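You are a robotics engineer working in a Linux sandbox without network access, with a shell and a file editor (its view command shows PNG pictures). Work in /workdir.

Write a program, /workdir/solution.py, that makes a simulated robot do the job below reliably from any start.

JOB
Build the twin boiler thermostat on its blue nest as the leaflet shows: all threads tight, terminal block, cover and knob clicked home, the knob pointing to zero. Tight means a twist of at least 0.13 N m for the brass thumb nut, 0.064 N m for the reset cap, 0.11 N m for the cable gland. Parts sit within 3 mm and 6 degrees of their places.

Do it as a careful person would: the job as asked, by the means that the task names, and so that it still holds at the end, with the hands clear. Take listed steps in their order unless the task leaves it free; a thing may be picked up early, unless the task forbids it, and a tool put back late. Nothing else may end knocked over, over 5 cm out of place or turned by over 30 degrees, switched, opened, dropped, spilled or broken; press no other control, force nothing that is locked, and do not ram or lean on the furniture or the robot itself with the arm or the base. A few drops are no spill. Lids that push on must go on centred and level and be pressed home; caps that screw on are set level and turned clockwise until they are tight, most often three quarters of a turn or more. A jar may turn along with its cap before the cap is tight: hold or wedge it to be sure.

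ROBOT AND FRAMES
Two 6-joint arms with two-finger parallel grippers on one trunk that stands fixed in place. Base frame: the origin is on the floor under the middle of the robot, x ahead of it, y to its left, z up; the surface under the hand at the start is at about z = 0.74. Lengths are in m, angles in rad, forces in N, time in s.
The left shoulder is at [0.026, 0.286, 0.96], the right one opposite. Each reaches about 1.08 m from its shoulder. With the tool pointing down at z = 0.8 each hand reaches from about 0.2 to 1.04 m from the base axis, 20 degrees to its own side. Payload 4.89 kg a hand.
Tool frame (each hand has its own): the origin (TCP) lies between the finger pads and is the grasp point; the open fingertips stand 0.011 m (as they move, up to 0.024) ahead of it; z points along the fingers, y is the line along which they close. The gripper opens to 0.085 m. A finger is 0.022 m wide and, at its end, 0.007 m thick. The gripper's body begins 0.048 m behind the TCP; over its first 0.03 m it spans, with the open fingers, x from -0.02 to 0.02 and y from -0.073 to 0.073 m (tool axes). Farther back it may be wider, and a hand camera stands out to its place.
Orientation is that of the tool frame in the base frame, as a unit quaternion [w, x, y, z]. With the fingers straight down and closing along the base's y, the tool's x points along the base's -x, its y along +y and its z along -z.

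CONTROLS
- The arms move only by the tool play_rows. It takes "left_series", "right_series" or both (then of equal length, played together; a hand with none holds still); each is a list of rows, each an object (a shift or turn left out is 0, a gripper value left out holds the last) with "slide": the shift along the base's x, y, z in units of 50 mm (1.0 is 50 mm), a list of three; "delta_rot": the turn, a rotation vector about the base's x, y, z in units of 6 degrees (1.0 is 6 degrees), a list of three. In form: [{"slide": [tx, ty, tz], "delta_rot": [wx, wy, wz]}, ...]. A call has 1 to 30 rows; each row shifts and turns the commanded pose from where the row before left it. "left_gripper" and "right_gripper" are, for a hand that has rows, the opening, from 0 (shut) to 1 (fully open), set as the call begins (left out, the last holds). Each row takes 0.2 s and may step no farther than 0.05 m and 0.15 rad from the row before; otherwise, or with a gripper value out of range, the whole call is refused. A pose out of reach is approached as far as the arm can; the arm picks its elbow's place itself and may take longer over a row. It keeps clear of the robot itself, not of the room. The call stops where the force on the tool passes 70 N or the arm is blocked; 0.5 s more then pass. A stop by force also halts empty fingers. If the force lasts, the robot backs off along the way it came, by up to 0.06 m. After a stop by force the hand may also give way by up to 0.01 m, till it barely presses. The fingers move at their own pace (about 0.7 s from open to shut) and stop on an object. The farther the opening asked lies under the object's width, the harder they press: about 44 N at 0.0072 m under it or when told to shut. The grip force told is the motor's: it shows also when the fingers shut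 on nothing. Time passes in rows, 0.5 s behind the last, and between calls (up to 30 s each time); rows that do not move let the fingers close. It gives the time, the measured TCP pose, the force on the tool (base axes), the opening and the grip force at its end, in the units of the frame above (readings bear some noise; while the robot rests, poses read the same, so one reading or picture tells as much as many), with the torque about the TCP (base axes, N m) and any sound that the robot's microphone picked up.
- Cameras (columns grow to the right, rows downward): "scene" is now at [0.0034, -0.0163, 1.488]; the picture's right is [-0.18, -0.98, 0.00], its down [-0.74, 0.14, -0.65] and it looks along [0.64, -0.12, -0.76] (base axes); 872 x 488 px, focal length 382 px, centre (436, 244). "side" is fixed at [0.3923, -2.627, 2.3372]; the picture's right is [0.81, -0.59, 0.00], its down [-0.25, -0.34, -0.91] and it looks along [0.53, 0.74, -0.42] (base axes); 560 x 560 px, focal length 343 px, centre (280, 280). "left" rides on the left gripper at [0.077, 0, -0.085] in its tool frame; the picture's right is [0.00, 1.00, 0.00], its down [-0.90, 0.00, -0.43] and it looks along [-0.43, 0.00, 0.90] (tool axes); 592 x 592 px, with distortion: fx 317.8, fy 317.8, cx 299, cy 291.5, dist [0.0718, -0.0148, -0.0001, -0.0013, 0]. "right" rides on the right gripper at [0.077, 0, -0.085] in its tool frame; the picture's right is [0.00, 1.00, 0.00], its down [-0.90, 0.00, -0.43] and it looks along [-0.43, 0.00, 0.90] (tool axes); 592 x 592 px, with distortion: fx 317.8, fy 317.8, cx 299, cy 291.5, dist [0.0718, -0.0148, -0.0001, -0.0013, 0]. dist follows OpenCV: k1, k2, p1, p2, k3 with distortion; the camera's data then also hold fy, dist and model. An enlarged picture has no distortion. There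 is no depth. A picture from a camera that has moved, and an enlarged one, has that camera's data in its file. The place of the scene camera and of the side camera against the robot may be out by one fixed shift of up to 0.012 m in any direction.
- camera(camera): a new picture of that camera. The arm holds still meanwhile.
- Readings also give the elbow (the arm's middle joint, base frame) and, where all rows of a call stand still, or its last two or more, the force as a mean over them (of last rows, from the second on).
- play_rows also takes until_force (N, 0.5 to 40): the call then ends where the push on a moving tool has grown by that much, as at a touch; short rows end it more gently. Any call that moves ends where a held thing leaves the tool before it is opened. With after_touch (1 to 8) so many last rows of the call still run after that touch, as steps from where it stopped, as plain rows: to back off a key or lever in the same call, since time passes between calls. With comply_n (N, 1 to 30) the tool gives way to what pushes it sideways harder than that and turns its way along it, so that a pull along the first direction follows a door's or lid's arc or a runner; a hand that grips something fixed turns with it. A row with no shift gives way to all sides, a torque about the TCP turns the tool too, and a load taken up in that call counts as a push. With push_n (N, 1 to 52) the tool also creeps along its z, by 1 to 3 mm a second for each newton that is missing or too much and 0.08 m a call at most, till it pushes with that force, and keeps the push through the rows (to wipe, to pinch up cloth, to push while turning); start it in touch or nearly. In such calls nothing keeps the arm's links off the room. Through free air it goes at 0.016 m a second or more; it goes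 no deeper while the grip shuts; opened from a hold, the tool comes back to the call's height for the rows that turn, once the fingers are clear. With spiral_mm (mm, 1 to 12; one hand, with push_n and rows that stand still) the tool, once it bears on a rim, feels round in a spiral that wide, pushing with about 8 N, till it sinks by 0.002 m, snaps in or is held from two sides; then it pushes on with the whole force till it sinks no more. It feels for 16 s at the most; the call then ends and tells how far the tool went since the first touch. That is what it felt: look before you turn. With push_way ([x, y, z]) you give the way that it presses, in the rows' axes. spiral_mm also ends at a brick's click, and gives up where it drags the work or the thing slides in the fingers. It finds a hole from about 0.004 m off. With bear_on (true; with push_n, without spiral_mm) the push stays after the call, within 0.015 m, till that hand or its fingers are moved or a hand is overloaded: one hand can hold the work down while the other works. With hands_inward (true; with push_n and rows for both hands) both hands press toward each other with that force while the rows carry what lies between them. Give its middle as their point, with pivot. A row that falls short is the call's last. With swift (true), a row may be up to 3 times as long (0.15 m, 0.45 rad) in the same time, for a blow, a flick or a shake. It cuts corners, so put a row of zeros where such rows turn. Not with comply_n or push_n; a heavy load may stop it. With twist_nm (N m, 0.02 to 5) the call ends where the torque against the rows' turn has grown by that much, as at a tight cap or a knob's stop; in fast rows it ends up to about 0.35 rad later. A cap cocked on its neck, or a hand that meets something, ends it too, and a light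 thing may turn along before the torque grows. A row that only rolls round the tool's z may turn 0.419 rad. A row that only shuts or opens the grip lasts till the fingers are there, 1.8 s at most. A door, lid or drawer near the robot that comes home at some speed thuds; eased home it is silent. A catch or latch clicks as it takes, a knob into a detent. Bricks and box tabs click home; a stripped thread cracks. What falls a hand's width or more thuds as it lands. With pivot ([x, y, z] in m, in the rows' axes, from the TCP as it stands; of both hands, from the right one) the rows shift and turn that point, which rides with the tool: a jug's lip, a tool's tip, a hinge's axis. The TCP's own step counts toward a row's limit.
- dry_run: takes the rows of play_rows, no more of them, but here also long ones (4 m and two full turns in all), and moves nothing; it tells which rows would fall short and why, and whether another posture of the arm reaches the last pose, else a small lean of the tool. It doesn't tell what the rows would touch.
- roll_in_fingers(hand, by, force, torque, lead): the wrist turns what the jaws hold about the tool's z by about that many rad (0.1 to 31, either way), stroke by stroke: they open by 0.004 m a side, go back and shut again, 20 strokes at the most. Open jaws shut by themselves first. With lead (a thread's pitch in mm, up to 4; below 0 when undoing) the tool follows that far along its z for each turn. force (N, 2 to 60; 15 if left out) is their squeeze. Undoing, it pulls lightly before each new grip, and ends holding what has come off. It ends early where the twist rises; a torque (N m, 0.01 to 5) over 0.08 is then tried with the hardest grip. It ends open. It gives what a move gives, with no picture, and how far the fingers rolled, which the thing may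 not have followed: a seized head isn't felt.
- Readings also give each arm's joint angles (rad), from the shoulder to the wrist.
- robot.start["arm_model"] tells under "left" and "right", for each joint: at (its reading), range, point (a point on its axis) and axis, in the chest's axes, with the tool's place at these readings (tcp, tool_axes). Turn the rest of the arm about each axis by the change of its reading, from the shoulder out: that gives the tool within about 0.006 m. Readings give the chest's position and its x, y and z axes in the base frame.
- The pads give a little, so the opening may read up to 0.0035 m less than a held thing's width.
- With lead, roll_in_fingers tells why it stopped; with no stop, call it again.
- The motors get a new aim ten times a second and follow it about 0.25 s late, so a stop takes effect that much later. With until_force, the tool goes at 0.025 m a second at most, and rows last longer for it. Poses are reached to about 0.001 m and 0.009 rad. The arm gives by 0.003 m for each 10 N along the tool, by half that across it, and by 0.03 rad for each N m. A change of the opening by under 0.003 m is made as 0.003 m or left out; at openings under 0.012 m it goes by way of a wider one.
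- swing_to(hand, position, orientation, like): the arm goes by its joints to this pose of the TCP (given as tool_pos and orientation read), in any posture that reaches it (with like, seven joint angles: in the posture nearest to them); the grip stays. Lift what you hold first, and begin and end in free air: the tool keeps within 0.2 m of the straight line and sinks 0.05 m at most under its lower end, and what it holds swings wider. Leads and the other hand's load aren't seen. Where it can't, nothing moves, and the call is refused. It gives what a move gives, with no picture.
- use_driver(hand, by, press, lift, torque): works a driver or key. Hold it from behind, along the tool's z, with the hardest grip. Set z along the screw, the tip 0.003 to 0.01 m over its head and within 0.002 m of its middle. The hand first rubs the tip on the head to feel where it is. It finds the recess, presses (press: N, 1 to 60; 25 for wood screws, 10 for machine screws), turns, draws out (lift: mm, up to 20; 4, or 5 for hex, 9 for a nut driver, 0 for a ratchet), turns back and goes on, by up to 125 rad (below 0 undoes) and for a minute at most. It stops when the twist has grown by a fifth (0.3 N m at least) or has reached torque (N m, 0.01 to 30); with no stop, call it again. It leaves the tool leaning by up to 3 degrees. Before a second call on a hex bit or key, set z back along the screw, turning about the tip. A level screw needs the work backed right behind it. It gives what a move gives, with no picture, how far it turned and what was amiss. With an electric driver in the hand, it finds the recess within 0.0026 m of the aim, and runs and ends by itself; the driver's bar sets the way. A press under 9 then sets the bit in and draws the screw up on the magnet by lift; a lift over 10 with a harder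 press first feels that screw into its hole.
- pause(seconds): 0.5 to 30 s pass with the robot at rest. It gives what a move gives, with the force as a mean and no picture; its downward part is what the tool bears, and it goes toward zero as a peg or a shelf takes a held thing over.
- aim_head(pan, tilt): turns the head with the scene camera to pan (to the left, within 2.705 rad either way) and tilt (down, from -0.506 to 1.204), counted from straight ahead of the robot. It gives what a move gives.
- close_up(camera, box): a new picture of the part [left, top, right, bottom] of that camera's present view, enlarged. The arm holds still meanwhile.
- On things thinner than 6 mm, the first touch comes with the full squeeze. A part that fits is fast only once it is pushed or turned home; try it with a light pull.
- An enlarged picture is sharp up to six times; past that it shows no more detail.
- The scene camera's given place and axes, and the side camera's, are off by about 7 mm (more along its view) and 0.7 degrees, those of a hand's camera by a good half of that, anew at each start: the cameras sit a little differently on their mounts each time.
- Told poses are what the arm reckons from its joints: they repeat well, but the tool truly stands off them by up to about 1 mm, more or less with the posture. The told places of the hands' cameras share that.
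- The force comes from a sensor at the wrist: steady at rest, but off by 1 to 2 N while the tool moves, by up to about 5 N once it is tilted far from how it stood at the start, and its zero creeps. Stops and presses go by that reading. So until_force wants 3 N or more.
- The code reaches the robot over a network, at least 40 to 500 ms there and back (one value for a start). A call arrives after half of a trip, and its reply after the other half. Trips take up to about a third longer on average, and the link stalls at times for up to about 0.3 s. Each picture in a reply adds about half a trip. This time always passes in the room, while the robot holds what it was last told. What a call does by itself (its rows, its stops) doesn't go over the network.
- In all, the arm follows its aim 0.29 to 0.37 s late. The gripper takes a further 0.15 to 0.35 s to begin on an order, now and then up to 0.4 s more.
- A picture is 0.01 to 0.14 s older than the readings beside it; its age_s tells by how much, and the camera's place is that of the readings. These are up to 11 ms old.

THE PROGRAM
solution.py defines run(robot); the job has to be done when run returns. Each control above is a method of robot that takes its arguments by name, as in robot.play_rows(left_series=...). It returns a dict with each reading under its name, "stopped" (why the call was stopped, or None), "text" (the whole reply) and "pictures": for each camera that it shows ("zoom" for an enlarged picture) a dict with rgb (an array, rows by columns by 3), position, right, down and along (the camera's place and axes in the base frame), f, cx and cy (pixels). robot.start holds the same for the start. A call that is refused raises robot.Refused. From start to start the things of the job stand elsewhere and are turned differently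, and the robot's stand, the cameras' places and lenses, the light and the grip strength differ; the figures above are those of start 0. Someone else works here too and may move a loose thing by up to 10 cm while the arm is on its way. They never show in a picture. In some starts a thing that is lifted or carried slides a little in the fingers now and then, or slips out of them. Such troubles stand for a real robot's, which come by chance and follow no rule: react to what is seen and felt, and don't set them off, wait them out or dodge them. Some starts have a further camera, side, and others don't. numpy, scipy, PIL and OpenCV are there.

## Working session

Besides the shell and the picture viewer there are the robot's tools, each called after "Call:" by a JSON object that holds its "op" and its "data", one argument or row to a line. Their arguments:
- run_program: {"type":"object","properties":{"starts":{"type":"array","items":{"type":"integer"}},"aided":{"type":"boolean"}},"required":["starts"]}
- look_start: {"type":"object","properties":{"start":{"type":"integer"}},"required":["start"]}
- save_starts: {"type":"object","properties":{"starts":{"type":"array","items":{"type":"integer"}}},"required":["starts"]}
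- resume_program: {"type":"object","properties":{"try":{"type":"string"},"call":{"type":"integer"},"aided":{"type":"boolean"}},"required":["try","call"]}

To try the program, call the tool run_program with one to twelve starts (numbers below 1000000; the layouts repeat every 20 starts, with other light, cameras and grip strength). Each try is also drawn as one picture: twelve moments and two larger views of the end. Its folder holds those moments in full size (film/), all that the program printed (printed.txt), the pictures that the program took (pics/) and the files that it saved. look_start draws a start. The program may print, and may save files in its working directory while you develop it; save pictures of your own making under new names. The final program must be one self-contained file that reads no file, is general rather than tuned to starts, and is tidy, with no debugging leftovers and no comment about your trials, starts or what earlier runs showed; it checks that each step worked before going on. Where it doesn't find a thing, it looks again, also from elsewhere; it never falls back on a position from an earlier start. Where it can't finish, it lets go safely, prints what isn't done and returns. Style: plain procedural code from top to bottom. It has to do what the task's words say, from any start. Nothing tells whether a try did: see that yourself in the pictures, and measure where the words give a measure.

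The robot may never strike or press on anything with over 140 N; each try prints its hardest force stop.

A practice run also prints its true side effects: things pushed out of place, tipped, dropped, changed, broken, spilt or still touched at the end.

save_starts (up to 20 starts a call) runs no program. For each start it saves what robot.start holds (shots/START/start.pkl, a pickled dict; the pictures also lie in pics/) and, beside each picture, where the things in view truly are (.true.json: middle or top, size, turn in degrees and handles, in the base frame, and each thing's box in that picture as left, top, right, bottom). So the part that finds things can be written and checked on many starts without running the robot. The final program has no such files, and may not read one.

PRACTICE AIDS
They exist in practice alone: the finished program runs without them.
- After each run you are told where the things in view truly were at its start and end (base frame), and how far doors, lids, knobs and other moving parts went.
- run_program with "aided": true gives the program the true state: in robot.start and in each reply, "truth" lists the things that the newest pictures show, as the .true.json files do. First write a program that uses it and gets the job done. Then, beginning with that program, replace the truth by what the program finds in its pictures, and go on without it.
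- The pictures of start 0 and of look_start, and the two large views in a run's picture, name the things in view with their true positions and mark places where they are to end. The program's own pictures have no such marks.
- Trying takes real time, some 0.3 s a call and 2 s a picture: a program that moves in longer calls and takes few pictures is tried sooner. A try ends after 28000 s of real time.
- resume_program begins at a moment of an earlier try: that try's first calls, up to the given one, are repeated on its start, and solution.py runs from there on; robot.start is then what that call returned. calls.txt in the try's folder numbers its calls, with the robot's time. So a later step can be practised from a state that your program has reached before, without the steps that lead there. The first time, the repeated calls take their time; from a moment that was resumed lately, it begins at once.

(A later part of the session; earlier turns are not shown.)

```bash
cd /workdir; for s in 44 45 46; do echo == $s; cut -c1-150 runs/015_start$s/printed.txt | grep -v 'insert.*True' | grep -v 'to SEAT [0-9]*s$' | grep -v -e tighten -e screw | head -45; done; sed -n 91,100p runs/015_start48/printed.txt | cut -c1-150
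```

```text
== 44
calibrate left 13 0.51 [-0.04  0.05] [ 2.97 -0.31  1.29] [0.15 0.33 0.13]
calibrate right 15 0.58 [ 0.06 -0.07] [-0.41 -2.95  4.99] [-0.35 -0.09 -0.21]
      search sensor 20s e0.48 c0.64 [-25.  95.  11.] up[0.97 0.08 0.23]
      search sensor 19s e0.49 c0.58 [-148.   97.   11.] up[ 0.97 -0.04  0.23]
[53 t93 r339] surveyed True missing [] rss 252 nest [ 0.72 -0.05  0.74] -90.0
  [74 t152 r393] sensor [-25.  95.  11.] up[0.97 0.08 0.23] left w36 z73.3 22>60 way1.0 to rack 5s
  [117 t225 r466] sensor [-148.   97.   11.] up[ 0.97 -0.04  0.23] left w36 z67.4 15>1 way1.0 to [-100. -130.   12.] up[0.97 0.   0.23] 4s
  [136 t252 r492] sensor [-100. -131.   11.] up[ 0.93 -0.29  0.22] left w36 z69.2 47>30 way1.0 to rack 4s
  [369 t578 r846] bridge [  76. -100.   24.] up[-0.    0.49  0.87] right w6 z15.8 14>15 way1.0 to [430. -50.  18.] up[0. 0. 1.] 5s
  [512 t843 r1271] cover [479.  80.  29.] up[-0.01  1.   -0.  ] right w71 z35.6 45>45 way1.0 to [330.  60.  88.] up[1. 0. 0.] 10s
      in hand cover True scores [] pads[-0.29  0.01  0.29] r[0.04 0.22 0.15] n699 gap70.7
  [531 t879 r1310] cover [330.  60.  88.] up[1. 0. 0.] right w58 z63.1 45>45 way1.0 to [330.  60.  38.] up[0. 0. 1.] 7s
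    [533 t890 r1316] TAKE FAILED cover lost
    [533 t890 r1316] LOOK FOR cover [330.  60.  88.] up[1. 0. 0.] 
      search knob 0s None
      search knob 0s None
      stock: knob was [256. 155.  10.] up[0.   0.02 1.  ] now False
      search cover 2s None
      search cover anyhow 3s e0.51 c0.92 [330.  61.  89.] up[ 1. -0. -0.]
    [539 t907 r1333] -> [330.  61.  89.] up[ 1. -0. -0.]
    [539 t907 r1333] LOOK FOR knob [256. 155.  10.] up[0.   0.02 1.  ] 
    [546 t932 r1348] -> [256. 155.  11.] up[0.01 0.01 1.  ]
  [546 t932 r1359] cover [330.  61.  89.] up[ 1. -0. -0.] right w58 z63.1 45>45 way1.0 to [330.  60.  38.] up[0. 0. 1.] 11s
  [595 t1017 r1461] gland [180. -79.  11.] up[ 1.    0.01 -0.01] right w23 z11.1 46>45 way1.0 to gland ring 3s
      in hand cap True scores [] pads[-0.14 -0.16  2.84] r[ 0.05  0.6  -0.42] n687 gap20.4
    [667 t1131 r1699] PUT FAILED cap held
    [667 t1131 r1699] SET ASIDE cap gap20.4
The thermostat is built.
[762 t1281 r1998] end rss 293
== 45
calibrate left 13 0.57 [-0.02  0.03] [-0.72 -1.6   0.79] [-0.1  -0.52 -0.26]
calibrate right 15 0.54 [ 0.01 -0.01] [ 3.55 -2.07 -3.64] [ 0.1   0.01 -0.04]
      search spring 5s e0.47 c0.79 [155. 148.   7.] up[ 0.02 -0.04  1.  ]
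      search sensor 17s e0.45 c0.47 [-171.  -27.   11.] up[ 0.97 -0.09  0.22]
      search sensor 13s e0.41 c0.53 [-450.  163.   10.] up[ 0.97 -0.05  0.24]
[51 t87 r314] surveyed True missing [] rss 252 nest [0.62 0.05 0.74] -90.0
  [72 t150 r378] sensor [-171.  -27.   11.] up[ 0.97 -0.09  0.22] left w36 z69.2 47>30 way1.0 to rack 7s
  [115 t228 r457] sensor [-450.  163.   10.] up[ 0.97 -0.05  0.24] left w36 z69.2 46>30 way1.0 to rack 4s
      in hand sensor True scores [] pads[-1.02 -0.02  6.52] r[-0.02  1.32  0.01] n859 gap34.8
      insert sensor False h[62.75, 56.24] off[1.17 0.87] calls2
      insert sensor False h[55.74, 46.34] off[0.61 1.41] calls2
    [146 t303 r522] PUT FAILED sensor held
    [146 t303 r522] SET ASIDE sensor gap34.8
      in hand sensor False scores [] pads[ 0.  0. -0.] r[ 0. -0.  0.] n853 gap34.8
    [149 t307 r528] PUT FAILED sensor held
    [153 t319 r536] LOOK FOR sensor [-455.  126.   22.] up[ 0. -0.  1.] tumbled
      search sensor 1s e0.45 c0.54 [-410.   99.   11.] up[ 0.97 -0.11  0.22]
      search sensor anyhow 2s e0.45 c0.54 [-410.   99.   11.] up[ 0.97 -0.11  0.22]
      search sensor 1s e0.49 c0.53 [-409.   99.   11.] up[0.95 0.22 0.23]
      search sensor anyhow 1s e0.50 c0.54 [-409.   99.   11.] up[0.96 0.18 0.23]
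    [168 t356 r568] -> [-410.   99.   11.] up[ 0.97 -0.11  0.22]
  [168 t356 r572] sensor [-410.   99.   11.] up[ 0.97 -0.11  0.22] left w36 z69.2 47>30 way1.0 to rack 4s
    [199 t420 r625] TAKE FAILED sensor held
    [199 t420 r625] SET ASIDE sensor gap0.0
    [202 t425 r628] LOOK FOR sensor [-270.   80.  113.] up[-0. -0.  1.] tumbled
      search sensor 2s None
      search sensor anyhow 3s None
    [210 t441 r646] -> [-271.   79.   44.] up[-0.01 -0.    1.  ]
    [239 t503 r704] TAKE FAILED deck lost
    [239 t503 r704] LOOK FOR deck [-439. -157.   16.] up[-0.  0.  1.] 
      search deck 2s e0.69 c0.71 [-505. -142.   15.] up[-0.01  0.    1.  ]
    [247 t519 r717] -> [-505. -142.   15.] up[-0.01  0.    1.  ]
      in hand deck True scores [] pads[-0.01 -0.02  2.95] r[-0.13  0.2   0.08] n1042 gap48.0
      in hand blade True scores [] pads[-0.02  0.01  1.69] r[-0.02 -0.5   0.08] n982 gap16.8
      in hand bridge True scores [] pads[-0.06  0.07  0.52] r[-0.02 -3.6  -0.08] n1269 gap30.8
      in hand bridge True scores [] pads[-0.03  0.    0.51] r[ 0.06 -3.56 -0.08] n1246 gap30.8
    [452 t830 r1078] PUT FAILED bridge held
    [452 t830 r1078] SET ASIDE bridge gap30.8
  [621 t1157 r1738] cover [281.  81.  29.] up[-0.  1. -0.] left w71 z35.6 45>45 way1.0 to [-450.   90.   88.] up[-1.  0.  0.] 9s
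  [640 t1196 r1798] cover [-450.   90.   88.] up[-1.  0.  0.] left w58 z63.1 45>45 way1.0 to [-450.   90.   38.] up[0. 0. 1.] 8s
  [681 t1272 r1915] gland [176. -25.  15.] up[ 0.5  -0.87 -0.02] right w23 z8.8 61>30 way1.0 to gland ring 3s
  [744 t1388 r2129] cap [54. 82.  8.] up[-0.  0.  1.] right w21 z6.0 7>7 way1.0 to [280. 140.   8.] up[0. 0. 1.] 2s
      in hand bezel True scores [] pads[-0.04  0.01  0.95] r[0.13 1.95 0.  ] n811 gap44.0
The thermostat is built.
[850 t1575 r2389] end rss 252
== 46
calibrate left 13 0.62 [-0.1   0.03] [ 1.01  1.97 -5.45] [-0.31 -0.25  0.27]
calibrate right 15 0.64 [-0.    0.01] [ 0.31  0.53 -3.94] [ 0.09  0.23 -0.22]
      search sensor 12s e0.44 c0.44 [-173.   -8.   11.] up[ 0.96 -0.18  0.22]
[51 t92 r347] surveyed True missing [] rss 251 nest [0.62 0.05 0.74] -90.0
  [51 t92 r353] pin [-116.   27.   10.] up[ 0.01 -0.01  1.  ] left w12 z14.3 0>0 way1.0 to pin cups 5s
  [94 t190 r442] sensor [-263. -140.   15.] up[0.99 0.08 0.08] left w36 z73.3 26>60 way1.0 to rack 4s
  [136 t264 r511] sensor [-173.   -8.   11.] up[ 0.96 -0.18  0.22] left w36 z72.1 32>45 way1.0 to rack 4s
  [284 t526 r801] blade [-221.   53.    4.] up[0.   0.03 1.  ] left w44 z8.9 32>30 way0.8 to [-220.  -30.    4.] up[0. 0. 1.] 11s
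  [525 t982 r1486] cover [ 73. 119.  29.] up[ 0.  1. -0.] right w71 z35.6 45>45 way1.0 to [250. 110.  88.] up[-1.  0.  0.] 9s
  [544 t1026 r1556] cover [250. 111.  88.] up[-1. -0.  0.] right w58 z63.1 45>45 way1.0 to [250. 110.  38.] up[0. 0. 1.] 12s
  [585 t1112 r1700] gland [396.  67.  11.] up[ 1.    0.02 -0.03] right w23 z11.1 47>45 way1.0 to gland ring 2s
The thermostat is built.
[732 t1386 r2208] end rss 251
      search bridge 3s None
      search bridge anyhow 9s None
    [659 t1151 r1496] -> [ 6. 27. 94.] up[ 0.08 -0.05 -1.  ]
  [659 t1151 r1496] NO PLAN bridge [ 6. 27. 94.] up[ 0.08 -0.05 -1.  ] 1s
  [659 t1151 r1503] cover [ 80. 151.  29.] up[ 0.  1. -0.] right w71 z35.6 0>0 way1.0 to [460. 220.  29.] up[0. 1. 0.] 5s
  [678 t1202 r1564] NO PLAN bridge [ 6. 27. 94.] up[ 0.08 -0.05 -1.  ] 1s
    [678 t1202 r1564] LOOK FOR bridge [ 6. 27. 94.] up[ 0.08 -0.05 -1.  ] tumbled
      search bridge 2s None
      search bridge anyhow 2s e0.62 c0.83 [-14.  29.  94.] up[-0.   -0.06 -1.  ]
    [684 t1217 r1589] -> [-14.  29.  94.] up[-0.   -0.06 -1.  ]
```

```bash
cd /workdir; cat src/20_models.py; sed -n 60,218p src/10_geometry.py
```

```text
# ---------------------------------------------------------------- fixtures and parts, in millimetres


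def peg(x, y, radius, z0, z1, colour):
    return lathe(x, y, [(radius, z0), (radius, z1 - radius), (radius / 2, z1)], colour)


def bolts(z, *places):
    return [part for x, y in places for part in (rod(x, y, 5, z, z + 0.8, 'steel'), rod(x, y, 3.9, z + 0.8, z + 3.6, 'steel'))]


def wedge(depth, height):
    return stack([[(-212, y, z), (212, y, z), (212, depth - y, z), (-212, depth - y, z)]
                  for y, z in ((0, 0), (0.53 * height, height))], 'paper')


def rest_block(inner, outer):
    return shape(2, box(-inner, inner, -7, 7, 0, 2.5, 'cream'), *bolts(2.5, (8 - inner, 0), (inner - 8, 0)),
                 *[box(a, b, -18, 18, 0, 10, 'cream', 0.8) for a, b in ((-outer, -inner), (inner, outer))])


NEST = shape(2.5, box(-108.1, 108.1, -38.5, 38.5, 0, 8.2, 'blue', 0.8), box(-85.9, -62.1, -25.8, 25.8, 7, 72, 'blue', 0.8),
             box(38.1, 81.8, -25.8, 25.8, 7, 72, 'blue', 0.8), peg(-76, 17, 2.45, 72, 81, 'steel'),
             peg(50, -18, 2.45, 72, 81, 'steel'), *bolts(8, (-100, -28), (-100, 28), (100, -28), (100, 28)))
RACK = shape(2.5, box(-70, 70, -20.1, 20.1, 60.3, 72, 'cream'), bore(-35, 0, 4.8, 60.3, 72), bore(35, 0, 4.8, 60.3, 72),
             box(-70, -62, -20.1, 20.1, 0, 60.3, 'cream'), box(62, 70, -20.1, 20.1, 0, 60.3, 'cream'),
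             box(-84, -70, -9, 9, 0, 2.6, 'steel'), box(70, 84, -9, 9, 0, 2.6, 'steel'), *bolts(2.6, (-78, 0), (78, 0)))
PIN_CUPS = shape(2, box(-18.2, 18.2, -50.2, 50.2, 0, 2.5, 'cream'), *[rod(0, y, 8.85, 2.5, 25, 'cream') for y in (-25, 25)],
                 *[bore(0, y, 2.85, 10, 25) for y in (-25, 25)], *bolts(2.5, (0, -43), (0, 43)))
GLAND_RING = shape(1.5, box(-13.2, 13.2, -26.2, 26.2, 0, 2.3, 'cream'), rod(0, 0, 10.8, 2.3, 10.7, 'cream'),
                   bore(0, 0, 6.1, 2.3, 10.7), *bolts(2.3, (0, -19), (0, 19)))
SPRING_PEGS = shape(2, box(-50.2, 50.2, -14.2, 14.2, 0, 2.8, 'cream'), *[peg(x, 0, 1.8, 2.8, 9.5, 'steel') for x in (-25, 25)],
                    *bolts(2.8, (-42, 0), (42, 0)))
LEAFLET = shape(6, wedge(280, 262))
LEAFLET_FOOT = shape(4, wedge(40, 25), box(-240, 240, -25, 30, -1, 0, 'bench'))
LEAFLET_ROOM = shape(12, box(-230, 290, 200, 300, 0, 130, 'paper'), box(-230, 290, 250, 400, 0, 300, 'paper'))
BACK_PANEL = shape(12, box(-640, 640, 485, 500, 0, 700, 'cream'))
BENCH_FRONT = -0.21
WHOLE_BENCH = np.array([-0.62, BENCH_FRONT]), np.array([0.62, 0.4])
FIXTURES = {'nest': (NEST, at()), 'rack': (RACK, at(-235, 80)), 'pin cups': (PIN_CUPS, at(-385, -50)),
            'gland ring': (GLAND_RING, at(325, -125)), 'spring pegs': (SPRING_PEGS, at(215, -30)),
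            'bridge rest': (rest_block(36, 44), at(10, -125)), 'chassis rest': (rest_block(56, 64), at(-235, -125))}

SWITCHES, POSTS = (-36, 12), (-72, 48)
CHASSIS = shape(
    2, box(-88, 88, -29, 29, 0, 4, 'steel'), bore(-76, 17, 2.7, 0, 4), bore(50, -18, 2.7, 0, 4),
    *[part for x in SWITCHES for part in (rod(x, 0, 9.4, 4, 7, 'steel'), bore(x, 0, 6.2, 6.8, 7))],
    *[rod(x + dx, y, 3.1, 4, 19.5, 'steel') for x in SWITCHES for dx in (-16, 16) for y in (-18, 18)],
    *[peg(x + dx, 18, 1.9, 19.5, 33.8, 'steel') for x in SWITCHES for dx in (-16, 16)],
    *[part for x in POSTS for part in (rod(x, 0, 3.85, 4, 54.2, 'steel'), peg(x, 0, 2.5, 54.2, 66, 'brass'))],
    *[box(x - 0.8, x + 0.8, -15, 15, 4, 5, 'steel') for x in (61.4, 80.6)],
    *[box(x - 5, x + 5, y - 1.2, y + 1.2, 4, 8.5, 'steel') for x in (-64, 64) for y in (-24.8, 24.8)],
    *[box(x - 1.2, x + 1.2, -8, 8, 4, 8.5, 'steel') for x in (-83.8, 83.8)])
SENSOR = shape(1.5, lathe(0, 0, [(1.5, -0.2), (3.25, 2.1), (3.25, 38.8), (1.15, 42.7), (1.15, 58.6)], 'copper'),
               lathe(0, 0, [(2.4, 58.6), (4, 61.1), (4, 65.5)], 'brass'), lathe(0, 0, [(17, 65.5), (18, 66.5), (18, 72.6), (17, 73.6)], 'steel'),
               lathe(0, 0, [(13.5, 73.6), (12, 73.9)], 'steel'), rod(0, 0, 3.8, 73.9, 75.7, 'steel'), crease=0.75)
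DECK = shape(1.5, box(-22, 22, -24, 24, 0, 10, 'cream'), bore(0, 0, 2.9, 0, 10),
             *[part for s in (-1, 1) for part in (bore(16 * s, 18, 2.3, 0, 10), rod(16 * s, 0, 3.5, 10, 18.2, 'cream'),
                                                  box(11 * s - 3, 11 * s + 3, -22, -11, 10, 10.8, 'brass'),
                                                  rod(11 * s, -16.5, 2.5, 10.8, 11.4, 'dark'))],
             peg(-16, 0, 1.93, 18.2, 26, 'steel'), peg(16, 0, 1.93, 18.2, 31, 'green'))
PIN = shape(0.8, lathe(0, 0, [(1.2, 0), (2.45, 1.9), (2.45, 13.1)], 'red'), rod(0, 0, 5.8, 13.1, 20.8, 'red'))
BLADE = shape(1, box(-22, 22, -8.5, 8.5, 0, 1.3, 'copper'), box(-22, 22, -8.5, -7.1, 1.3, 8.2, 'copper'),
              box(-22, 22, 7.1, 8.5, 1.3, 8.2, 'copper'), rod(0, 0, 2.7, 1.3, 2.6, 'steel'),
              bore(-16, 0, 2.8, 0, 1.3), bore(16, 0, 2.8, 0, 1.3))
SPRING = shape(0.8, rod(0, 0, 4.8, 0, 13.3, 'green'), bore(0, 0, 3.65, 0, 13.3))
TERMINAL = shape(1.2, box(-8, 8, -20, 20, 0, 15.6, 'blue', 1), *[rod(0, y, 3.3, 15.6, 16.2, 'dark') for y in (-15, -5, 5, 15)])
BRIDGE = shape(1.5, box(-70, 70, -15.6, 15.6, 0, 2.2, 'steel'), bore(-60, 0, 2.95, 0, 2.2), bore(60, 0, 2.95, 0, 2.2),
               box(-40, 40, -15.6, -13.6, 2.2, 8.3, 'steel'), box(-40, 40, 13.6, 15.6, 2.2, 8.3, 'steel'),
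               rod(-24, 0, 5.85, 2.2, 7.8, 'brass', 6), peg(-24, 0, 2.9, 7.8, 37, 'brass'),
               rod(24, 0, 5.85, 2.2, 7.8, 'steel', 6), peg(24, 0, 2.85, 7.8, 30, 'red'))
NUT = shape(1, lathe(0, 0, [(8.7, 0), (9.9, 2), (9.9, 9), (9.5, 10.5)], 'brass'), bore(0, 0, 2.87, 0, 10.5))
COVER = shape(2.5, box(-88, 88, -29, 29, 69, 71.2, 'grey'), box(-88, 88, -29, -27, 0, 69, 'grey'), box(-88, 88, 27, 29, 0, 69, 'grey'),
              box(-88, -86, -27, 27, 0, 69, 'grey'), box(86, 88, -27, 27, 0, 69, 'grey'),
              rod(-36, 0, 15, 71.2, 73.6, 'grey'), bore(-36, 0, 4.3, 69, 73.6), rod(12, 0, 6.4, 71.2, 77, 'grey'),
              bore(12, 0, 4, 69, 77), rod(65, 0, 10.8, 71.2, 73.3, 'grey'), bore(65, 0, 5.9, 69, 73.3))
GLAND = shape(1, lathe(0, 0, [(4.4, 0), (5.4, 1.5), (5.4, 6)], 'white'), rod(0, 0, 12.6, 6, 11, 'white', 6),
              rod(0, 0, 8.9, 11, 14, 'white'), lathe(0, 0, [(11.4, 14), (11.4, 24.3), (8.5, 29.1)], 'white'),
              bore(0, 0, 4.4, 24.3, 29.1))
CAP = shape(1, rod(0, 0, 10.4, 0, 15.4, 'red'))
BEZEL = shape(1.2, rod(0, 0, 22, 0, 7.2, 'steel'), bore(0, 0, 15.5, 0, 7.2))
KNOB = shape(1.2, rod(0, 0, 14.15, 0, 20.9, 'dark'), box(1.9, 15, -1.3, 1.3, 20.7, 21.4, 'white'),
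             box(13.5, 15, -1.3, 1.3, 1, 20.7, 'white'))

def aligning(a, b):
    """The least rotation that takes direction a to direction b."""
    axis = np.cross(a, b)
    if np.linalg.norm(axis) < 1e-9:
        axis = np.cross(a, [0.6, 0.8, 0.0]) if abs(unit(a)[2]) > 0.5 else np.cross(a, UP)
    return turn(unit(axis) * angle(a, b))


# ---------------------------------------------------------------- shapes
# A shape is a union of stacks; a stack is a pile of convex polygons (given in mm).


def stack(rings, colour, solid=True):
    return SimpleNamespace(rings=np.array(rings, float) * MM, colour=colour, solid=solid)


def box(x0, x1, y0, y1, z0, z1, colour, bevel=0.0):
    def ring(z, inset):
        a, b, c, d = x0 + inset, x1 - inset, y0 + inset, y1 - inset
        if not bevel:
            return [(a, c, z), (b, c, z), (b, d, z), (a, d, z)]
        e = bevel - 0.6 * inset
        return [(a, c + e, z), (a + e, c, z), (b - e, c, z), (b, c + e, z),
                (b, d - e, z), (b - e, d, z), (a + e, d, z), (a, d - e, z)]
    levels = [(z0, bevel), (z0 + bevel, 0), (z1 - bevel, 0), (z1, bevel)] if bevel else [(z0, 0), (z1, 0)]
    return stack([ring(*level) for level in levels], colour)


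def lathe(x, y, profile, colour, sides=None, solid=True):
    """A turned body from (radius, height) pairs; with sides, a prism with its corners at that radius."""
    n = sides or (12 if max(r for r, _ in profile) < 4.9 else 24)
    grow = 1.0 if sides else 1.0 + (np.pi / n) ** 2 / 4
    steps = np.arange(n) * 2 * np.pi / n
    return stack([[(x + grow * r * np.cos(a), y + grow * r * np.sin(a), z) for a in steps] for r, z in profile],
                 colour, solid)


def rod(x, y, radius, z0, z1, colour, sides=None):
    return lathe(x, y, [(radius, z0), (radius, z1)], colour, sides)


def bore(x, y, radius, z0, z1):
    return lathe(x, y, [(radius, z0), (radius, z1)], None, solid=False)


def stack_normals(rings):
    following = np.roll(rings, -1, axis=1)
    return unit(np.cross(following[1:] - rings[:-1], rings[1:] - following[:-1]))


def stack_edges(part):
    """Ends of each edge and the normals of the two faces that meet in it."""
    rings, sides = part.rings, stack_normals(part.rings) * (1 if part.solid else -1)
    cap = np.tile(UP, (1, rings.shape[1], 1))
    faces = np.concatenate([-cap, sides, cap])
    edges = np.stack([rings, np.roll(rings, -1, axis=1), faces[:-1], faces[1:]], axis=2).reshape(-1, 4, 3)
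    if not part.solid:
        return edges
    ribs = np.stack([rings[:-1], rings[1:], np.roll(sides, 1, axis=1), sides], axis=2).reshape(-1, 4, 3)
    return np.concatenate([edges, ribs])


def stack_slabs(part):
    """The stack's convex layers as (bounding planes, corners, colour)."""
    slabs = []
    for low, high, normals in zip(part.rings, part.rings[1:], stack_normals(part.rings)):
        if high[0, 2] - low[0, 2] > 0.05 * MM:
            planes = np.tile([0.0, 0.0, 1.0, -high[0, 2]], (26, 1))
            planes[1] = [0.0, 0.0, -1.0, low[0, 2]]
            planes[2:2 + len(low)] = np.column_stack([normals, -np.sum(normals * low, axis=1)])
            slabs.append((planes, np.concatenate([low, high]), part.colour))
    return slabs


def stack_skin(part, step, rng):
    """Points strewn evenly over the stack's surface, with their normals."""
    rings = np.concatenate([np.broadcast_to(part.rings[:1].mean(axis=1), part.rings[:1].shape), part.rings,
                            np.broadcast_to(part.rings[-1:].mean(axis=1), part.rings[:1].shape)])
    following = np.roll(rings, -1, axis=1)
    corners = np.concatenate([np.stack([rings[:-1], following[:-1], following[1:]], axis=2),
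                              np.stack([rings[:-1], following[1:], rings[1:]], axis=2)]).reshape(-1, 3, 3)
    normals = np.cross(corners[:, 1] - corners[:, 0], corners[:, 2] - corners[:, 0])
    area = np.cumsum(np.linalg.norm(normals, axis=1) / 2)
    count = int(area[-1] / step ** 2) + 1
    chosen = np.searchsorted(area, (np.arange(count) + 0.5) * area[-1] / count)
    return np.einsum('nk,nkj->nj', rng.dirichlet([1, 1, 1], count), corners[chosen]), unit(normals[chosen])


def shape(step, *parts, crease=0.6):
    """Edge samples, surface samples and convex layers of a model, sampled every step millimetres.
    An edge counts as sharp where the cosine between its faces' normals is under crease."""
    step *= MM
    edges = np.concatenate([stack_edges(part) for part in parts])
    length = np.linalg.norm(edges[:, 1] - edges[:, 0], axis=1)
    count = np.ceil(length / step + 1e-6).astype(int)
    index = np.repeat(np.arange(len(edges)), count)
    share = np.concatenate([(np.arange(n) + 0.5) / n for n in count])[:, None]
    planes, slabs, paints = zip(*[slab for part in parts if part.solid for slab in stack_slabs(part)])
    corners = np.concatenate(slabs)
    model = SimpleNamespace(
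        step=step, index=index, share=share, low=corners.min(axis=0), high=corners.max(axis=0),
        points=edges[index, 0] * (1 - share) + edges[index, 1] * share,
        tangents=unit(edges[index, 1] - edges[index, 0]), faces=edges[index, 2:], weights=(length / count / step)[index],
        sharp=np.sum(edges[index, 2] * edges[index, 3], axis=1) < crease,
        planes=np.array(planes), slabs=slabs, paints=paints, corners=corners, templates={},
        centres=np.array([c.mean(axis=0) for c in slabs]),
        radii=np.array([np.linalg.norm(c - c.mean(axis=0), axis=1).max() for c in slabs]))
    model.middle = (model.low + model.high) / 2
    model.radius = np.linalg.norm(corners - model.middle, axis=1).max()
    rng = np.random.default_rng(0)
    skins = [(*stack_skin(part, step, rng), part.colour) for part in parts if part.solid]
    skin, normals = np.concatenate([s[0] for s in skins]), np.concatenate([s[1] for s in skins])
    colours = np.concatenate([[s[2]] * len(s[0]) for s in skins])
    keep = clearance(model, skin + 0.2 * MM * normals, MM) > 0
    for part in parts:
        if not part.solid:
            low, high = part.rings[0].mean(axis=0), part.rings[-1].mean(axis=0)
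            wide = np.linalg.norm(part.rings[0, 0] - low)
            keep &= (np.linalg.norm(skin[:, :2] - low[:2], axis=1) > wide) | (skin[:, 2] < low[2] - 0.1 * MM) \
                | (skin[:, 2] > high[2] + 0.1 * MM)
    model.skin, model.normals, model.colours = skin[keep], normals[keep], colours[keep]
    model.cloud = np.concatenate([model.skin, model.points[model.sharp]])
    return model


def squared_distances(a, b):
    return np.sum(a * a, axis=1)[:, None] - 2 * a @ b.T + np.sum(b * b, axis=1)


def clearance(model, points, limit):
    """Distance of each point from the model, negative inside, at most limit."""
    result = np.full(len(points), limit, float)
    near = np.flatnonzero(np.all((points > model.low - limit) & (points < model.high + limit), axis=1))
    for some in np.array_split(near, len(near) // 2000 + 1):
        i, s = np.nonzero(squared_distances(points[some], model.centres) < (model.radii + limit) ** 2)
        planes = model.planes[s]
        depth = np.einsum('nkj,nj->nk', planes[..., :3], points[some[i]]) + planes[..., 3]
        np.minimum.at(result, some[i], depth.max(axis=1))
    return result


def hidden(model, points, eye, shrink=0.3 * MM):
    """Which points the model hides from the eye; all in the model's frame."""
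    way = points - eye
    far = np.linalg.norm(way, axis=1)
    way /= far[:, None]
    centres = model.centres - eye
    along = way @ centres.T
    i, s = np.nonzero((np.sum(centres ** 2, axis=1) - along ** 2 < model.radii ** 2)
                      & (along - model.radii < far[:, None]))
    outside = (model.planes[..., :3] @ eye + model.planes[..., 3] + shrink)[s]
    slope = np.einsum('nkj,nj->nk', model.planes[s, :, :3], way[i]) + 1e-12
    crossing = -outside / slope
    enter = np.where(slope < 0, crossing, 0).max(axis=1)
    leave = np.where(slope > 0, crossing, far[i, None]).min(axis=1)
    result = np.zeros(len(points), bool)
    result[i[enter < np.minimum(leave, far[i])]] = True
    return result
```

```bash
cd /workdir; cat src/50_find.py; sed -n 1,58p src/10_geometry.py
```

```text
# ---------------------------------------------------------------- searching pictures for a model

DIRECTIONS = 8
COLOURS = ('blue', 'red', 'green', 'brass', 'copper', 'cream', 'white', 'grey', 'steel', 'dark', 'bench', 'paper')
PALE = ('cream', 'white', 'grey', 'steel', 'dark', 'paper')
CREAM = {camera: np.array([225.0, 215.0, 187.0]) for camera in MOUNT_ERROR}


def edge_maps(view, slack):
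    """For each direction of edge, how clearly (in per cent) one runs within slack pixels; shrunk by half the slack."""
    if view.whole is not None:
        lines = cv2.dilate(view.lines, np.ones((slack + 3, slack + 3)))[::slack // 2, ::slack // 2]
        return edge_maps(view.whole, slack) >> lines.astype(np.int8)
    if slack in view.cache:
        return view.cache[slack]
    tensor, size, maps = gradients(view.rgb, 0.8 if slack <= 2 else 1.5), 2 * slack - 1, []
    for a in 2 * np.pi * np.arange(DIRECTIONS) / DIRECTIONS:
        power = np.maximum(tensor @ np.float32([1.8 * np.cos(a), 1.8 * np.sin(a), -0.8]), 0)
        clear = cv2.dilate(power / (power + 15 ** 2), np.ones((size, size)))[::slack // 2, ::slack // 2]
        maps.append((100 * cv2.blur(clear, (3, 3)) - 50 * cv2.blur(clear, (15, 15))).astype(np.int8))
    return view.cache.setdefault(slack, np.array(maps)) if slack > 2 else np.array(maps)


def taken_maps(view):
    """For each of COLOURS, the pixels in which a known thing accounts for it; at half size."""
    return np.unpackbits(view.taken, axis=0, count=len(COLOURS)).view(np.int8)


def ramp(x, zero, one):
    return np.clip((x - zero) / (one - zero), 0, 1)


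def colour_maps(view):
    """For each of COLOURS, how much (in per cent) each pixel looks like it; at half size."""
    if view.whole is not None:
        return colour_maps(view.whole) >> taken_maps(view)
    if 'colours' not in view.cache:
        cream = CREAM[view.camera]
        soft = np.log(cv2.blur(view.rgb, (3, 3))[::2, ::2] / cream.astype(np.float32) + 0.037)
        a, b, light = soft[..., 0] - soft[..., 1], soft[..., 2] - soft[..., 1], soft.mean(axis=2)
        blue = ramp(b - a, 0.35, 0.6)
        neutral = ramp(b, -0.02, 0.05) * ramp(a, 0.15, 0.05) * (1 - blue)
        maps = {'blue': blue,
                'red': ramp(a, 0.3, 0.55) * ramp(b + 0.45 * a, -0.08, 0.06),
                'green': ramp(a + b, -0.6, -0.9) * ramp(a, -0.3, -0.5),
                'brass': ramp(b, -0.22, -0.4) * ramp(a, -0.2, -0.05) * ramp(a + 0.35 * b, 0.12, 0.02),
                'copper': ramp(a, 0.12, 0.28) * ramp(b + 0.45 * a, 0, -0.1) * ramp(a + 0.35 * b, 0, 0.1),
                'cream': ramp(light, -0.8, -0.45) * ramp(np.abs(a) + np.abs(b), 0.24, 0.14),
                'white': ramp(light, -0.7, -0.35) * ramp(np.abs(a) + np.abs(b - 0.06), 0.24, 0.14),
                'grey': neutral * ramp(light, -1.7, -1.2),
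                'steel': neutral,
                'dark': ramp(light, -1.0, -1.4) * ramp(b, -0.1, -0.02) * (1 - blue),
                'bench': ramp(a + b, -0.04, -0.14) * ramp(light, -0.3, -0.6),
                'paper': ramp(a + b, -0.14, -0.04) * ramp(light, -1.3, -0.8)}
        view.cache['colours'] = np.array([100 * maps[colour] for colour in COLOURS], np.int8)
    return view.cache['colours']


def spread_directions(count):
    height, around = 1 - (2 * np.arange(count) + 1) / count, np.pi * (3 - np.sqrt(5)) * np.arange(count)
    return np.column_stack([np.sqrt(1 - height ** 2) * np.cos(around), np.sqrt(1 - height ** 2) * np.sin(around), height])


SIGHTS = spread_directions(200)


def template(model, sight):
    """What shows from one of the standard directions: edge samples with tangents, then surface samples with colours."""
    if sight not in model.templates:
        eye = model.middle + SIGHTS[sight] * (0.3 + model.radius)
        edges = facing_edges(model, eye)
        edges = edges[~hidden(model, model.points[edges], eye)]
        lengths = np.cumsum(model.weights[edges] * np.linalg.norm(np.cross(model.tangents[edges], SIGHTS[sight]), axis=1))
        edges = edges[np.searchsorted(lengths, (np.arange(120) + 0.5) / 120 * lengths[-1])]
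        skin = np.flatnonzero(model.normals @ SIGHTS[sight] > 0.25)
        skin = skin[::len(skin) // 300 + 1]
        skin = skin[~hidden(model, model.skin[skin], eye)]
        skin = skin[np.linspace(0, len(skin) - 1, 60).astype(int)]
        paints = np.argmax(model.colours[skin, None] == COLOURS, axis=1)
        model.templates[sight] = np.block([[model.points[edges].T, model.skin[skin].T],
                                           [model.tangents[edges].T, np.tile(paints, (3, 1))]]).astype(np.float32)
    return model.templates[sight]


def summed(maps, layers, u, v, offsets):
    """Means over each row of samples with the samples moved by each offset, and the share of them that lies in the maps."""
    rows, columns = maps.shape[1:]
    valid = (u > 1) & (u < columns - 2) & (v > 1) & (v < rows - 2)
    places = np.where(valid, (layers * rows + (v + 0.5).astype(int)) * columns + (u + 0.5).astype(int), -maps.size)
    maps.flat[0] = 0
    sums = [maps.take(places + offset, mode='clip').sum(axis=1, dtype=np.int32) for offset in np.round(offsets).astype(int) @ [1, columns]]
    return np.column_stack(sums) / (100 * u.shape[1]), valid.mean(axis=1, keepdims=True)


def scan(model, poses, view, shrink, maps, offsets, stride):
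    """How well the model's edges, and its colours, agree with a picture's maps, for each pose under each offset."""
    local, n = (inverse(eye_pose(view)) @ poses).astype(np.float32), 120 // stride
    rots = local[:, :3, :3]
    middles = rots @ model.middle + local[:, :3, 3]
    sights, which = np.unique(np.argmin((middles[:, None] @ rots)[:, 0] @ SIGHTS.T, axis=1), return_inverse=True)
    samples = np.array([template(model, sight)[:, ::stride] for sight in sights])[which]
    points, tangents = rots @ samples[:, :3] + local[:, :3, 3:], rots @ samples[:, 3:, :n]
    x, y = points[:, 0] / points[:, 2], points[:, 1] / points[:, 2]
    across = np.arctan2(x[:, :n] * tangents[:, 2] - tangents[:, 0], tangents[:, 1] - y[:, :n] * tangents[:, 2])
    u, v = x * float(view.f) + float(view.centre[0]), y * float(view.f) + float(view.centre[1])
    bins = np.round(across / np.pi * DIRECTIONS).astype(int) % DIRECTIONS
    return (summed(maps[0], bins, u[:, :n] / shrink, v[:, :n] / shrink, offsets / shrink),
            summed(maps[1], samples[:, 3, n:].astype(int), u[:, n:] / 2, v[:, n:] / 2, offsets / 2))


def square_of_shifts(radius, step, heights=(0.0,)):
    steps = np.arange(-round(radius / step), round(radius / step) + 1) * step
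    return np.array([(x, y, z) for x in steps for y in steps for z in heights])


def ranked(model, poses, views, slack, shifts=np.zeros((1, 3)), stride=1):
    """Each pose under its best shift, those that agree best with the pictures first."""
    poses = np.asarray(poses)
    sums, counts = np.zeros((2, len(poses), len(shifts)), np.float32), np.zeros((2, len(poses), 1), np.float32)
    for view in views:
        middles = apply(inverse(eye_pose(view)), poses[:, :3, :3] @ model.middle + poses[:, :3, 3])
        near = np.flatnonzero(inside(view, pixels(view, middles), -0.5 * model.radius * view.f / 0.4) & (middles[:, 2] > 0.05))
        if not len(near):
            continue
        middle = middles[near].mean(axis=0)
        offsets = pixels(view, middle + shifts @ eye_pose(view)[:3, :3]) - pixels(view, middle)
        shrink = 2 ** int(np.clip(np.round(np.log2(slack * view.f / middle[2])), 1, 5) - 1)
        maps = edge_maps(view, 2 * shrink), colour_maps(view)
        for some in np.array_split(near, len(near) // 1000 + 1):
            for i, (means, shares) in enumerate(scan(model, poses[some], view, shrink, maps, offsets, stride)):
                sums[i, some] += means
                counts[i, some] += shares
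    scores = sums[0] / (counts[0] + 0.3) + 0.6 * sums[1] / (counts[1] + 0.3)
    best = np.argsort(-scores.max(axis=1))[:25000]
    poses = poses[best].astype(float)
    poses[:, :3, 3] += shifts[scores[best].argmax(axis=1)]
    return poses


def best_shift(model, poses, views, radius, step):
    return ranked(model, poses, views, 0.7 * step, square_of_shifts(radius, step))[0]


def share_in_view(view, model, pose):
    local = apply(inverse(eye_pose(view)) @ pose, model.cloud[::len(model.cloud) // 40 + 1])
    return np.mean(inside(view, pixels(view, local)))


def sampled_skin(view, model, pose, others):
    """Pixel places and colours of some of the model's surface samples that this picture shows."""
    local = inverse(eye_pose(view)) @ pose
    skin = np.flatnonzero(dot(model.normals, unit(inverse(local)[:3, 3] - model.skin)) > 0.3)
    skin = skin[::len(skin) // 400 + 1]
    skin = skin[unblocked(view, model, pose, model.skin[skin], others)]
    return pixels(view, apply(local, model.skin[skin])), model.colours[skin]


def colour_score(kind, pose, views, others):
    """How far the pictures show a part's colours where they should be; small patches count for more than their size.
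    A part without a telling colour, which mirrors its surroundings, gets a middling score."""
    if kind.mark[0] is None:
        return 0.5
    sums, counts = np.zeros(len(COLOURS)), np.zeros(len(COLOURS))
    for view in views:
        uv, colours = sampled_skin(view, kind.model, pose, others)
        layers, (columns, rows) = np.argmax(colours[:, None] == COLOURS, axis=1), np.round(uv / 2).astype(int).T
        np.add.at(sums, layers, colour_maps(view)[layers, rows, columns] / 100)
        np.add.at(counts, layers, 1)
    return np.sum(sums / np.sqrt(counts + 1e-9)) / (np.sqrt(counts).sum() + 1)


def unexplained(view, known):
    """The picture with the colours and edges that the known things account for toned down."""
    taken, lines = np.zeros(colour_maps(view).shape, np.uint8), np.zeros(view.rgb.shape[:2], np.uint8)
    for model, pose in known + view.blockers:
        local = inverse(eye_pose(view)) @ pose
        middle = apply(local, model.middle)
        if model is BACK_PANEL or not inside(view, pixels(view, middle), -2 * view.f * model.radius / max(middle[2], 0.05)):
            continue
        for corners, paint in zip(model.slabs, model.paints):
            hull = cv2.convexHull(np.round(pixels(view, apply(local, corners)) / 2).astype(np.int32))
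            cv2.fillConvexPoly(taken[COLOURS.index(paint)], hull, 1)
        uv = pixels(view, apply(local, model.points[facing_edges(model, inverse(local)[:3, 3])]))
        columns, rows = np.round(uv[inside(view, uv)]).astype(int).T
        lines[rows, columns] = 1
    pale, grow = [COLOURS.index(colour) for colour in PALE], 2 * int(view.f / 900 + 1) + 1
    taken[pale] = taken[pale].max(axis=0)
    taken = np.array([cv2.dilate(mask, np.ones((grow, grow))) for mask in taken])
    return SimpleNamespace(**{**vars(view), 'whole': view, 'lines': lines, 'taken': np.packbits(taken, axis=0)})


def colour_spots(views, colour, size, heights, low, high):
    """Places over a part of the bench where the pictures agree on this colour."""
    pitch, layer = max(3 * MM, size / 4), COLOURS.index(colour)
    columns, rows = ((high - low) / pitch).astype(int) + 1
    votes = np.zeros((len(heights), rows, columns, 2), np.float32)
    for view in views:
        taken = taken_maps(view)
        shown = cv2.dilate(colour_maps(view.whole)[layer] * (1 - taken[layer]) / np.float32(100), np.ones((3, 3)))
        layers = np.dstack([shown, np.maximum(1 - 0.8 * taken.max(axis=0), shown)]).astype(np.float32)
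        lens = np.array([[view.f, 0, view.centre[0]], [0, view.f, view.centre[1]], [0, 0, 2]])
        for vote, height in zip(votes, heights):
            plane = (inverse(eye_pose(view)) @ cell.nest @ frame(pos=(*low, height)))[:3, [0, 1, 3]] * [pitch, pitch, 1]
            vote += cv2.warpPerspective(layers, lens @ plane, (columns, rows), flags=cv2.INTER_LINEAR | cv2.WARP_INVERSE_MAP)
    agreed = votes[..., 0] / (votes[..., 1] + 0.1 + 0.05 * min(len(views), 10))
    agreed = np.array([cv2.GaussianBlur(level, (0, 0), size / pitch / 3) for level in agreed])
    levels, j, i = np.nonzero(agreed > max(0.2, 0.4 * agreed.max()))
    places, strength = np.column_stack([low[0] + i * pitch, low[1] + j * pitch, heights[levels]]), agreed[levels, j, i]
    spots = []
    while len(places) and len(spots) < np.clip(0.25 / size, 6, 24):
        spots.append(places[strength.argmax()])
        distance = np.linalg.norm(places - spots[-1], axis=1)
        keep = distance > max(6 * MM, size * 0.6)
        places, strength = places[keep], (strength * np.where(distance < 20 * MM + size, 0.88, 1))[keep]
    return apply(cell.nest, np.reshape(spots, (-1, 3)))


def orientations(kind, anyhow):
    """Ways in which a part of this kind is likely to lie; with anyhow, all ways."""
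    model, tilts = kind.model, np.radians(np.arange(0, 181, 3))
    gap = np.clip(model.radius / 7, 3.5 * MM, 12 * MM) * (1.5 if anyhow else 1)
    ups = np.column_stack([np.sin(tilts), 0 * tilts, np.cos(tilts)]) if kind.round else spread_directions(2000)
    leans = np.arccos(np.clip((ups @ kind.rests.T).max(axis=1), -1, 1))
    ups = np.concatenate([kind.rests, ups[np.argsort(leans)][:np.sum(anyhow | (leans < kind.lean))]])
    rots, chosen = np.array([aligning(up, UP) for up in ups]), []
    while len(rots):
        chosen.append(rots[0])
        moves = (rots - rots[0]) @ (model.corners - model.middle)[::len(model.corners) // 60 + 1].T
        rots = rots[np.linalg.norm(moves, axis=1).max(axis=1) > gap]
    spins = np.array([turn(UP * yaw) for yaw in np.linspace(0, 2 * np.pi, round(2 * np.pi * model.radius / gap), endpoint=False)])
    return np.concatenate([spins[:1 if kind.round and abs(rot[2, 2]) > 0.999 else None] @ rot for rot in chosen])


def apart(kind, a, b):
    """The farthest that a corner of the part's box lies from itself between two poses, turns that change nothing aside."""
    corners = np.array([kind.model.low, kind.model.high, kind.model.middle + [0, 0, kind.model.radius / 2]])
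    corners, turns = (corners * [0, 0, 1], kind.turns[:1]) if kind.round else (corners, kind.turns)
    return min(np.linalg.norm(apply(a @ turned, corners) - apply(b, corners), axis=1).max() for turned in turns)


def overlap(model, pose, things):
    """How deep the model reaches into the bench or any of these things."""
    points = apply(pose, model.cloud[::len(model.cloud) // 300 + 1])
    depths = [-clearance(other, apply(inverse(place), points), MM).min() for other, place in things]
    return max([cell.table - points[:, 2].min(), *depths])


def candidates(kind, views, low, high, known, anyhow):
    """Poses in which a part of this kind may lie on a part of the bench, the likeliest first."""
    model, (colour, size, marks) = kind.model, kind.mark
    rots = orientations(kind, anyhow)
    rots, marks = np.repeat(rots, len(marks), axis=0), np.tile(marks, (len(rots), 1))
    drops = dot(rots[:, 2], marks) - np.min(rots[:, 2] @ model.corners.T, axis=1)
    skyline = skylines(known, model.radius)[0] - cell.table if anyhow else np.zeros(GRID_SIZE)
    rises, step = np.minimum(skyline, 0.16) + 0.016, np.clip(size / 5, 2.5 * MM, 5 * MM)
    x, y = np.meshgrid(np.arange(low[0], high[0], 9 * MM), np.arange(low[1], high[1], 9 * MM))
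    region = apply(cell.nest, np.column_stack([x.ravel(), y.ravel(), 0 * x.ravel()]))
    if colour:
        heights = np.arange(max(drops.min() - size / 4, 2 * MM), drops.max() + rises[grid_index(region)].max(), max(4 * MM, size / 2))
        spots = colour_spots(views, colour, size, heights, low, high)
        shifts = square_of_shifts(max(size / 3, step), step, (-step, 0, step))
    else:
        spots = region + (drops[0] + rises[grid_index(region)][:, None] - 0.016) * UP
        spots = np.unique(np.concatenate([spots, region + drops[0] * UP]), axis=0)
        rots, drops, shifts = rots[:1], drops[:1], square_of_shifts(3 * MM, 3 * MM, (0, 3 * MM))
    for other, place in known:
        spots = spots[clearance(other, apply(inverse(place), spots), MM) > -MM]
    air = spots[:, None, 2] - cell.table - drops
    i, j = np.nonzero((air > -6 * MM - size / 2) & (air < rises[grid_index(spots)][:, None]))
    poses = np.tile(np.eye(4, dtype=np.float32), (len(i), 1, 1))
    poses[:, :3, :3] = rots.astype(np.float32)[j]
    poses[:, :3, 3] = spots[i] - dot(rots, marks[:, None])[j] - np.minimum(air[i, j, None], 0) * UP
    if len(poses) * len(shifts) > 25000:
        poses = ranked(model, poses, views, 2.2 * step, stride=3)[:25000 // len(shifts)]
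    return ranked(model, poses, views, step, shifts) if len(poses) else []


def views_of(model, pose, views, count=7):
    """The pictures that show most of a thing."""
    shares = np.array([share_in_view(view, model, pose) for view in views])
    return [views[i] for i in np.argsort(-shares, kind='stable')[:count] if shares[i] > 0.25]


def known_already(kind, pose, known):
    return any(model is kind.model and apart(kind, pose, place) < 5 * MM for model, place in known)


def judged(kind, pose, views, known, reach, sunk=4 * MM):
    """The pose fitted to the pictures, and how well they bear it out; zero if they don't or it is sunk into other things."""
    near = views_of(kind.model, pose, views)
    pose, edges = fit_pose(kind.model, pose, near, reach, [0.005] * 3 + [0.15] * 3, known)
    colours = colour_score(kind, pose, near, known)
    likely = edges > 0.15 and (colours > 0.2 or edges > 0.6) and overlap(kind.model, pose, known) < sunk
    return SimpleNamespace(pose=pose, edges=edges, colours=colours,
                           score=(edges + 0.5 * colours) * (likely and not known_already(kind, pose, known)))


def flipped(kind, pose, flip):
    """The pose with the part turned about its own middle."""
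    return pose @ frame(turn(flip), kind.model.middle - turn(flip) @ kind.model.middle)


def polished(kind, fit, views, known):
    """The best of a fit, of its close neighbours and of the same turned end for end."""
    model, step, fits = kind.model, np.clip(kind.model.radius / 15, MM, 3 * MM), [fit]
    wobbles = [np.zeros(3), *(sign * 2.5 * step / model.radius * axis for axis in np.eye(3) for sign in (-1, 1))]
    for flip in kind.flips:
        poses = [flipped(kind, flipped(kind, fit.pose, flip), wobble) for wobble in wobbles]
        shifts = square_of_shifts(3 * step, step, step * np.arange(-2, 3))
        fits.append(judged(kind, ranked(model, poses, views_of(model, fit.pose, views), step, shifts)[0], views, known, 2 * step))
    return max(fits, key=lambda other: other.score)


def search(kind, views, low, high, known, anyhow=False):
    """The fit of a part of this kind that lies on a part of the bench and isn't among the known things, or None."""
    tried, fits = [], []
    for pose in candidates(kind, [unexplained(view, known) for view in views], low, high, known, anyhow)[:1000]:
        if all(apart(kind, pose, other) > 0.6 * kind.model.radius for other in tried):
            tried.append(pose)
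            fits.append(judged(kind, pose, views, known, np.clip(kind.model.radius / 6, 3 * MM, 8 * MM)))
            if len(fits) >= (4 if any(fit.score and fit.edges > 0.4 for fit in fits) else 10):
                break
    best = max(fits, key=lambda fit: fit.score, default=None)
    if best and best.score:
        best = polished(kind, best, views, known)
        return best if best.edges > 0.33 else None
    return None
import cv2
import numpy as np
from functools import lru_cache
from itertools import product
from scipy.spatial import cKDTree
from scipy.spatial.transform import Rotation
from types import SimpleNamespace

# ---------------------------------------------------------------- rigid motions

MM = 0.001
UP = np.array([0.0, 0.0, 1.0])


def unit(v):
    v = np.asarray(v, float)
    return v / np.maximum(np.linalg.norm(v, axis=-1, keepdims=True), 1e-12)


def turn(rotvec):
    return cv2.Rodrigues(np.asarray(rotvec, float))[0]


def rotvec(rot):
    return Rotation.from_matrix(rot).as_rotvec()


def frame(rot=None, pos=(0, 0, 0)):
    pose = np.eye(4)
    if rot is not None:
        pose[:3, :3] = rot
    pose[:3, 3] = pos
    return pose


def at(x=0.0, y=0.0, z=0.0, yaw=0.0):
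    """A pose from millimetres and a turn about z."""
    return frame(turn([0, 0, yaw]), (x * MM, y * MM, z * MM))


def inverse(pose):
    return frame(pose[:3, :3].T, -pose[:3, :3].T @ pose[:3, 3])


def apply(pose, points):
    return np.asarray(points) @ pose[:3, :3].T + pose[:3, 3]


def shifted(pose, shift):
    return frame(pose[:3, :3], pose[:3, 3] + shift)


def twist(x):
    return frame(turn(x[3:6]), x[:3])


def angle(a, b):
    return float(np.arccos(np.clip(unit(a) @ unit(b), -1, 1)))
```

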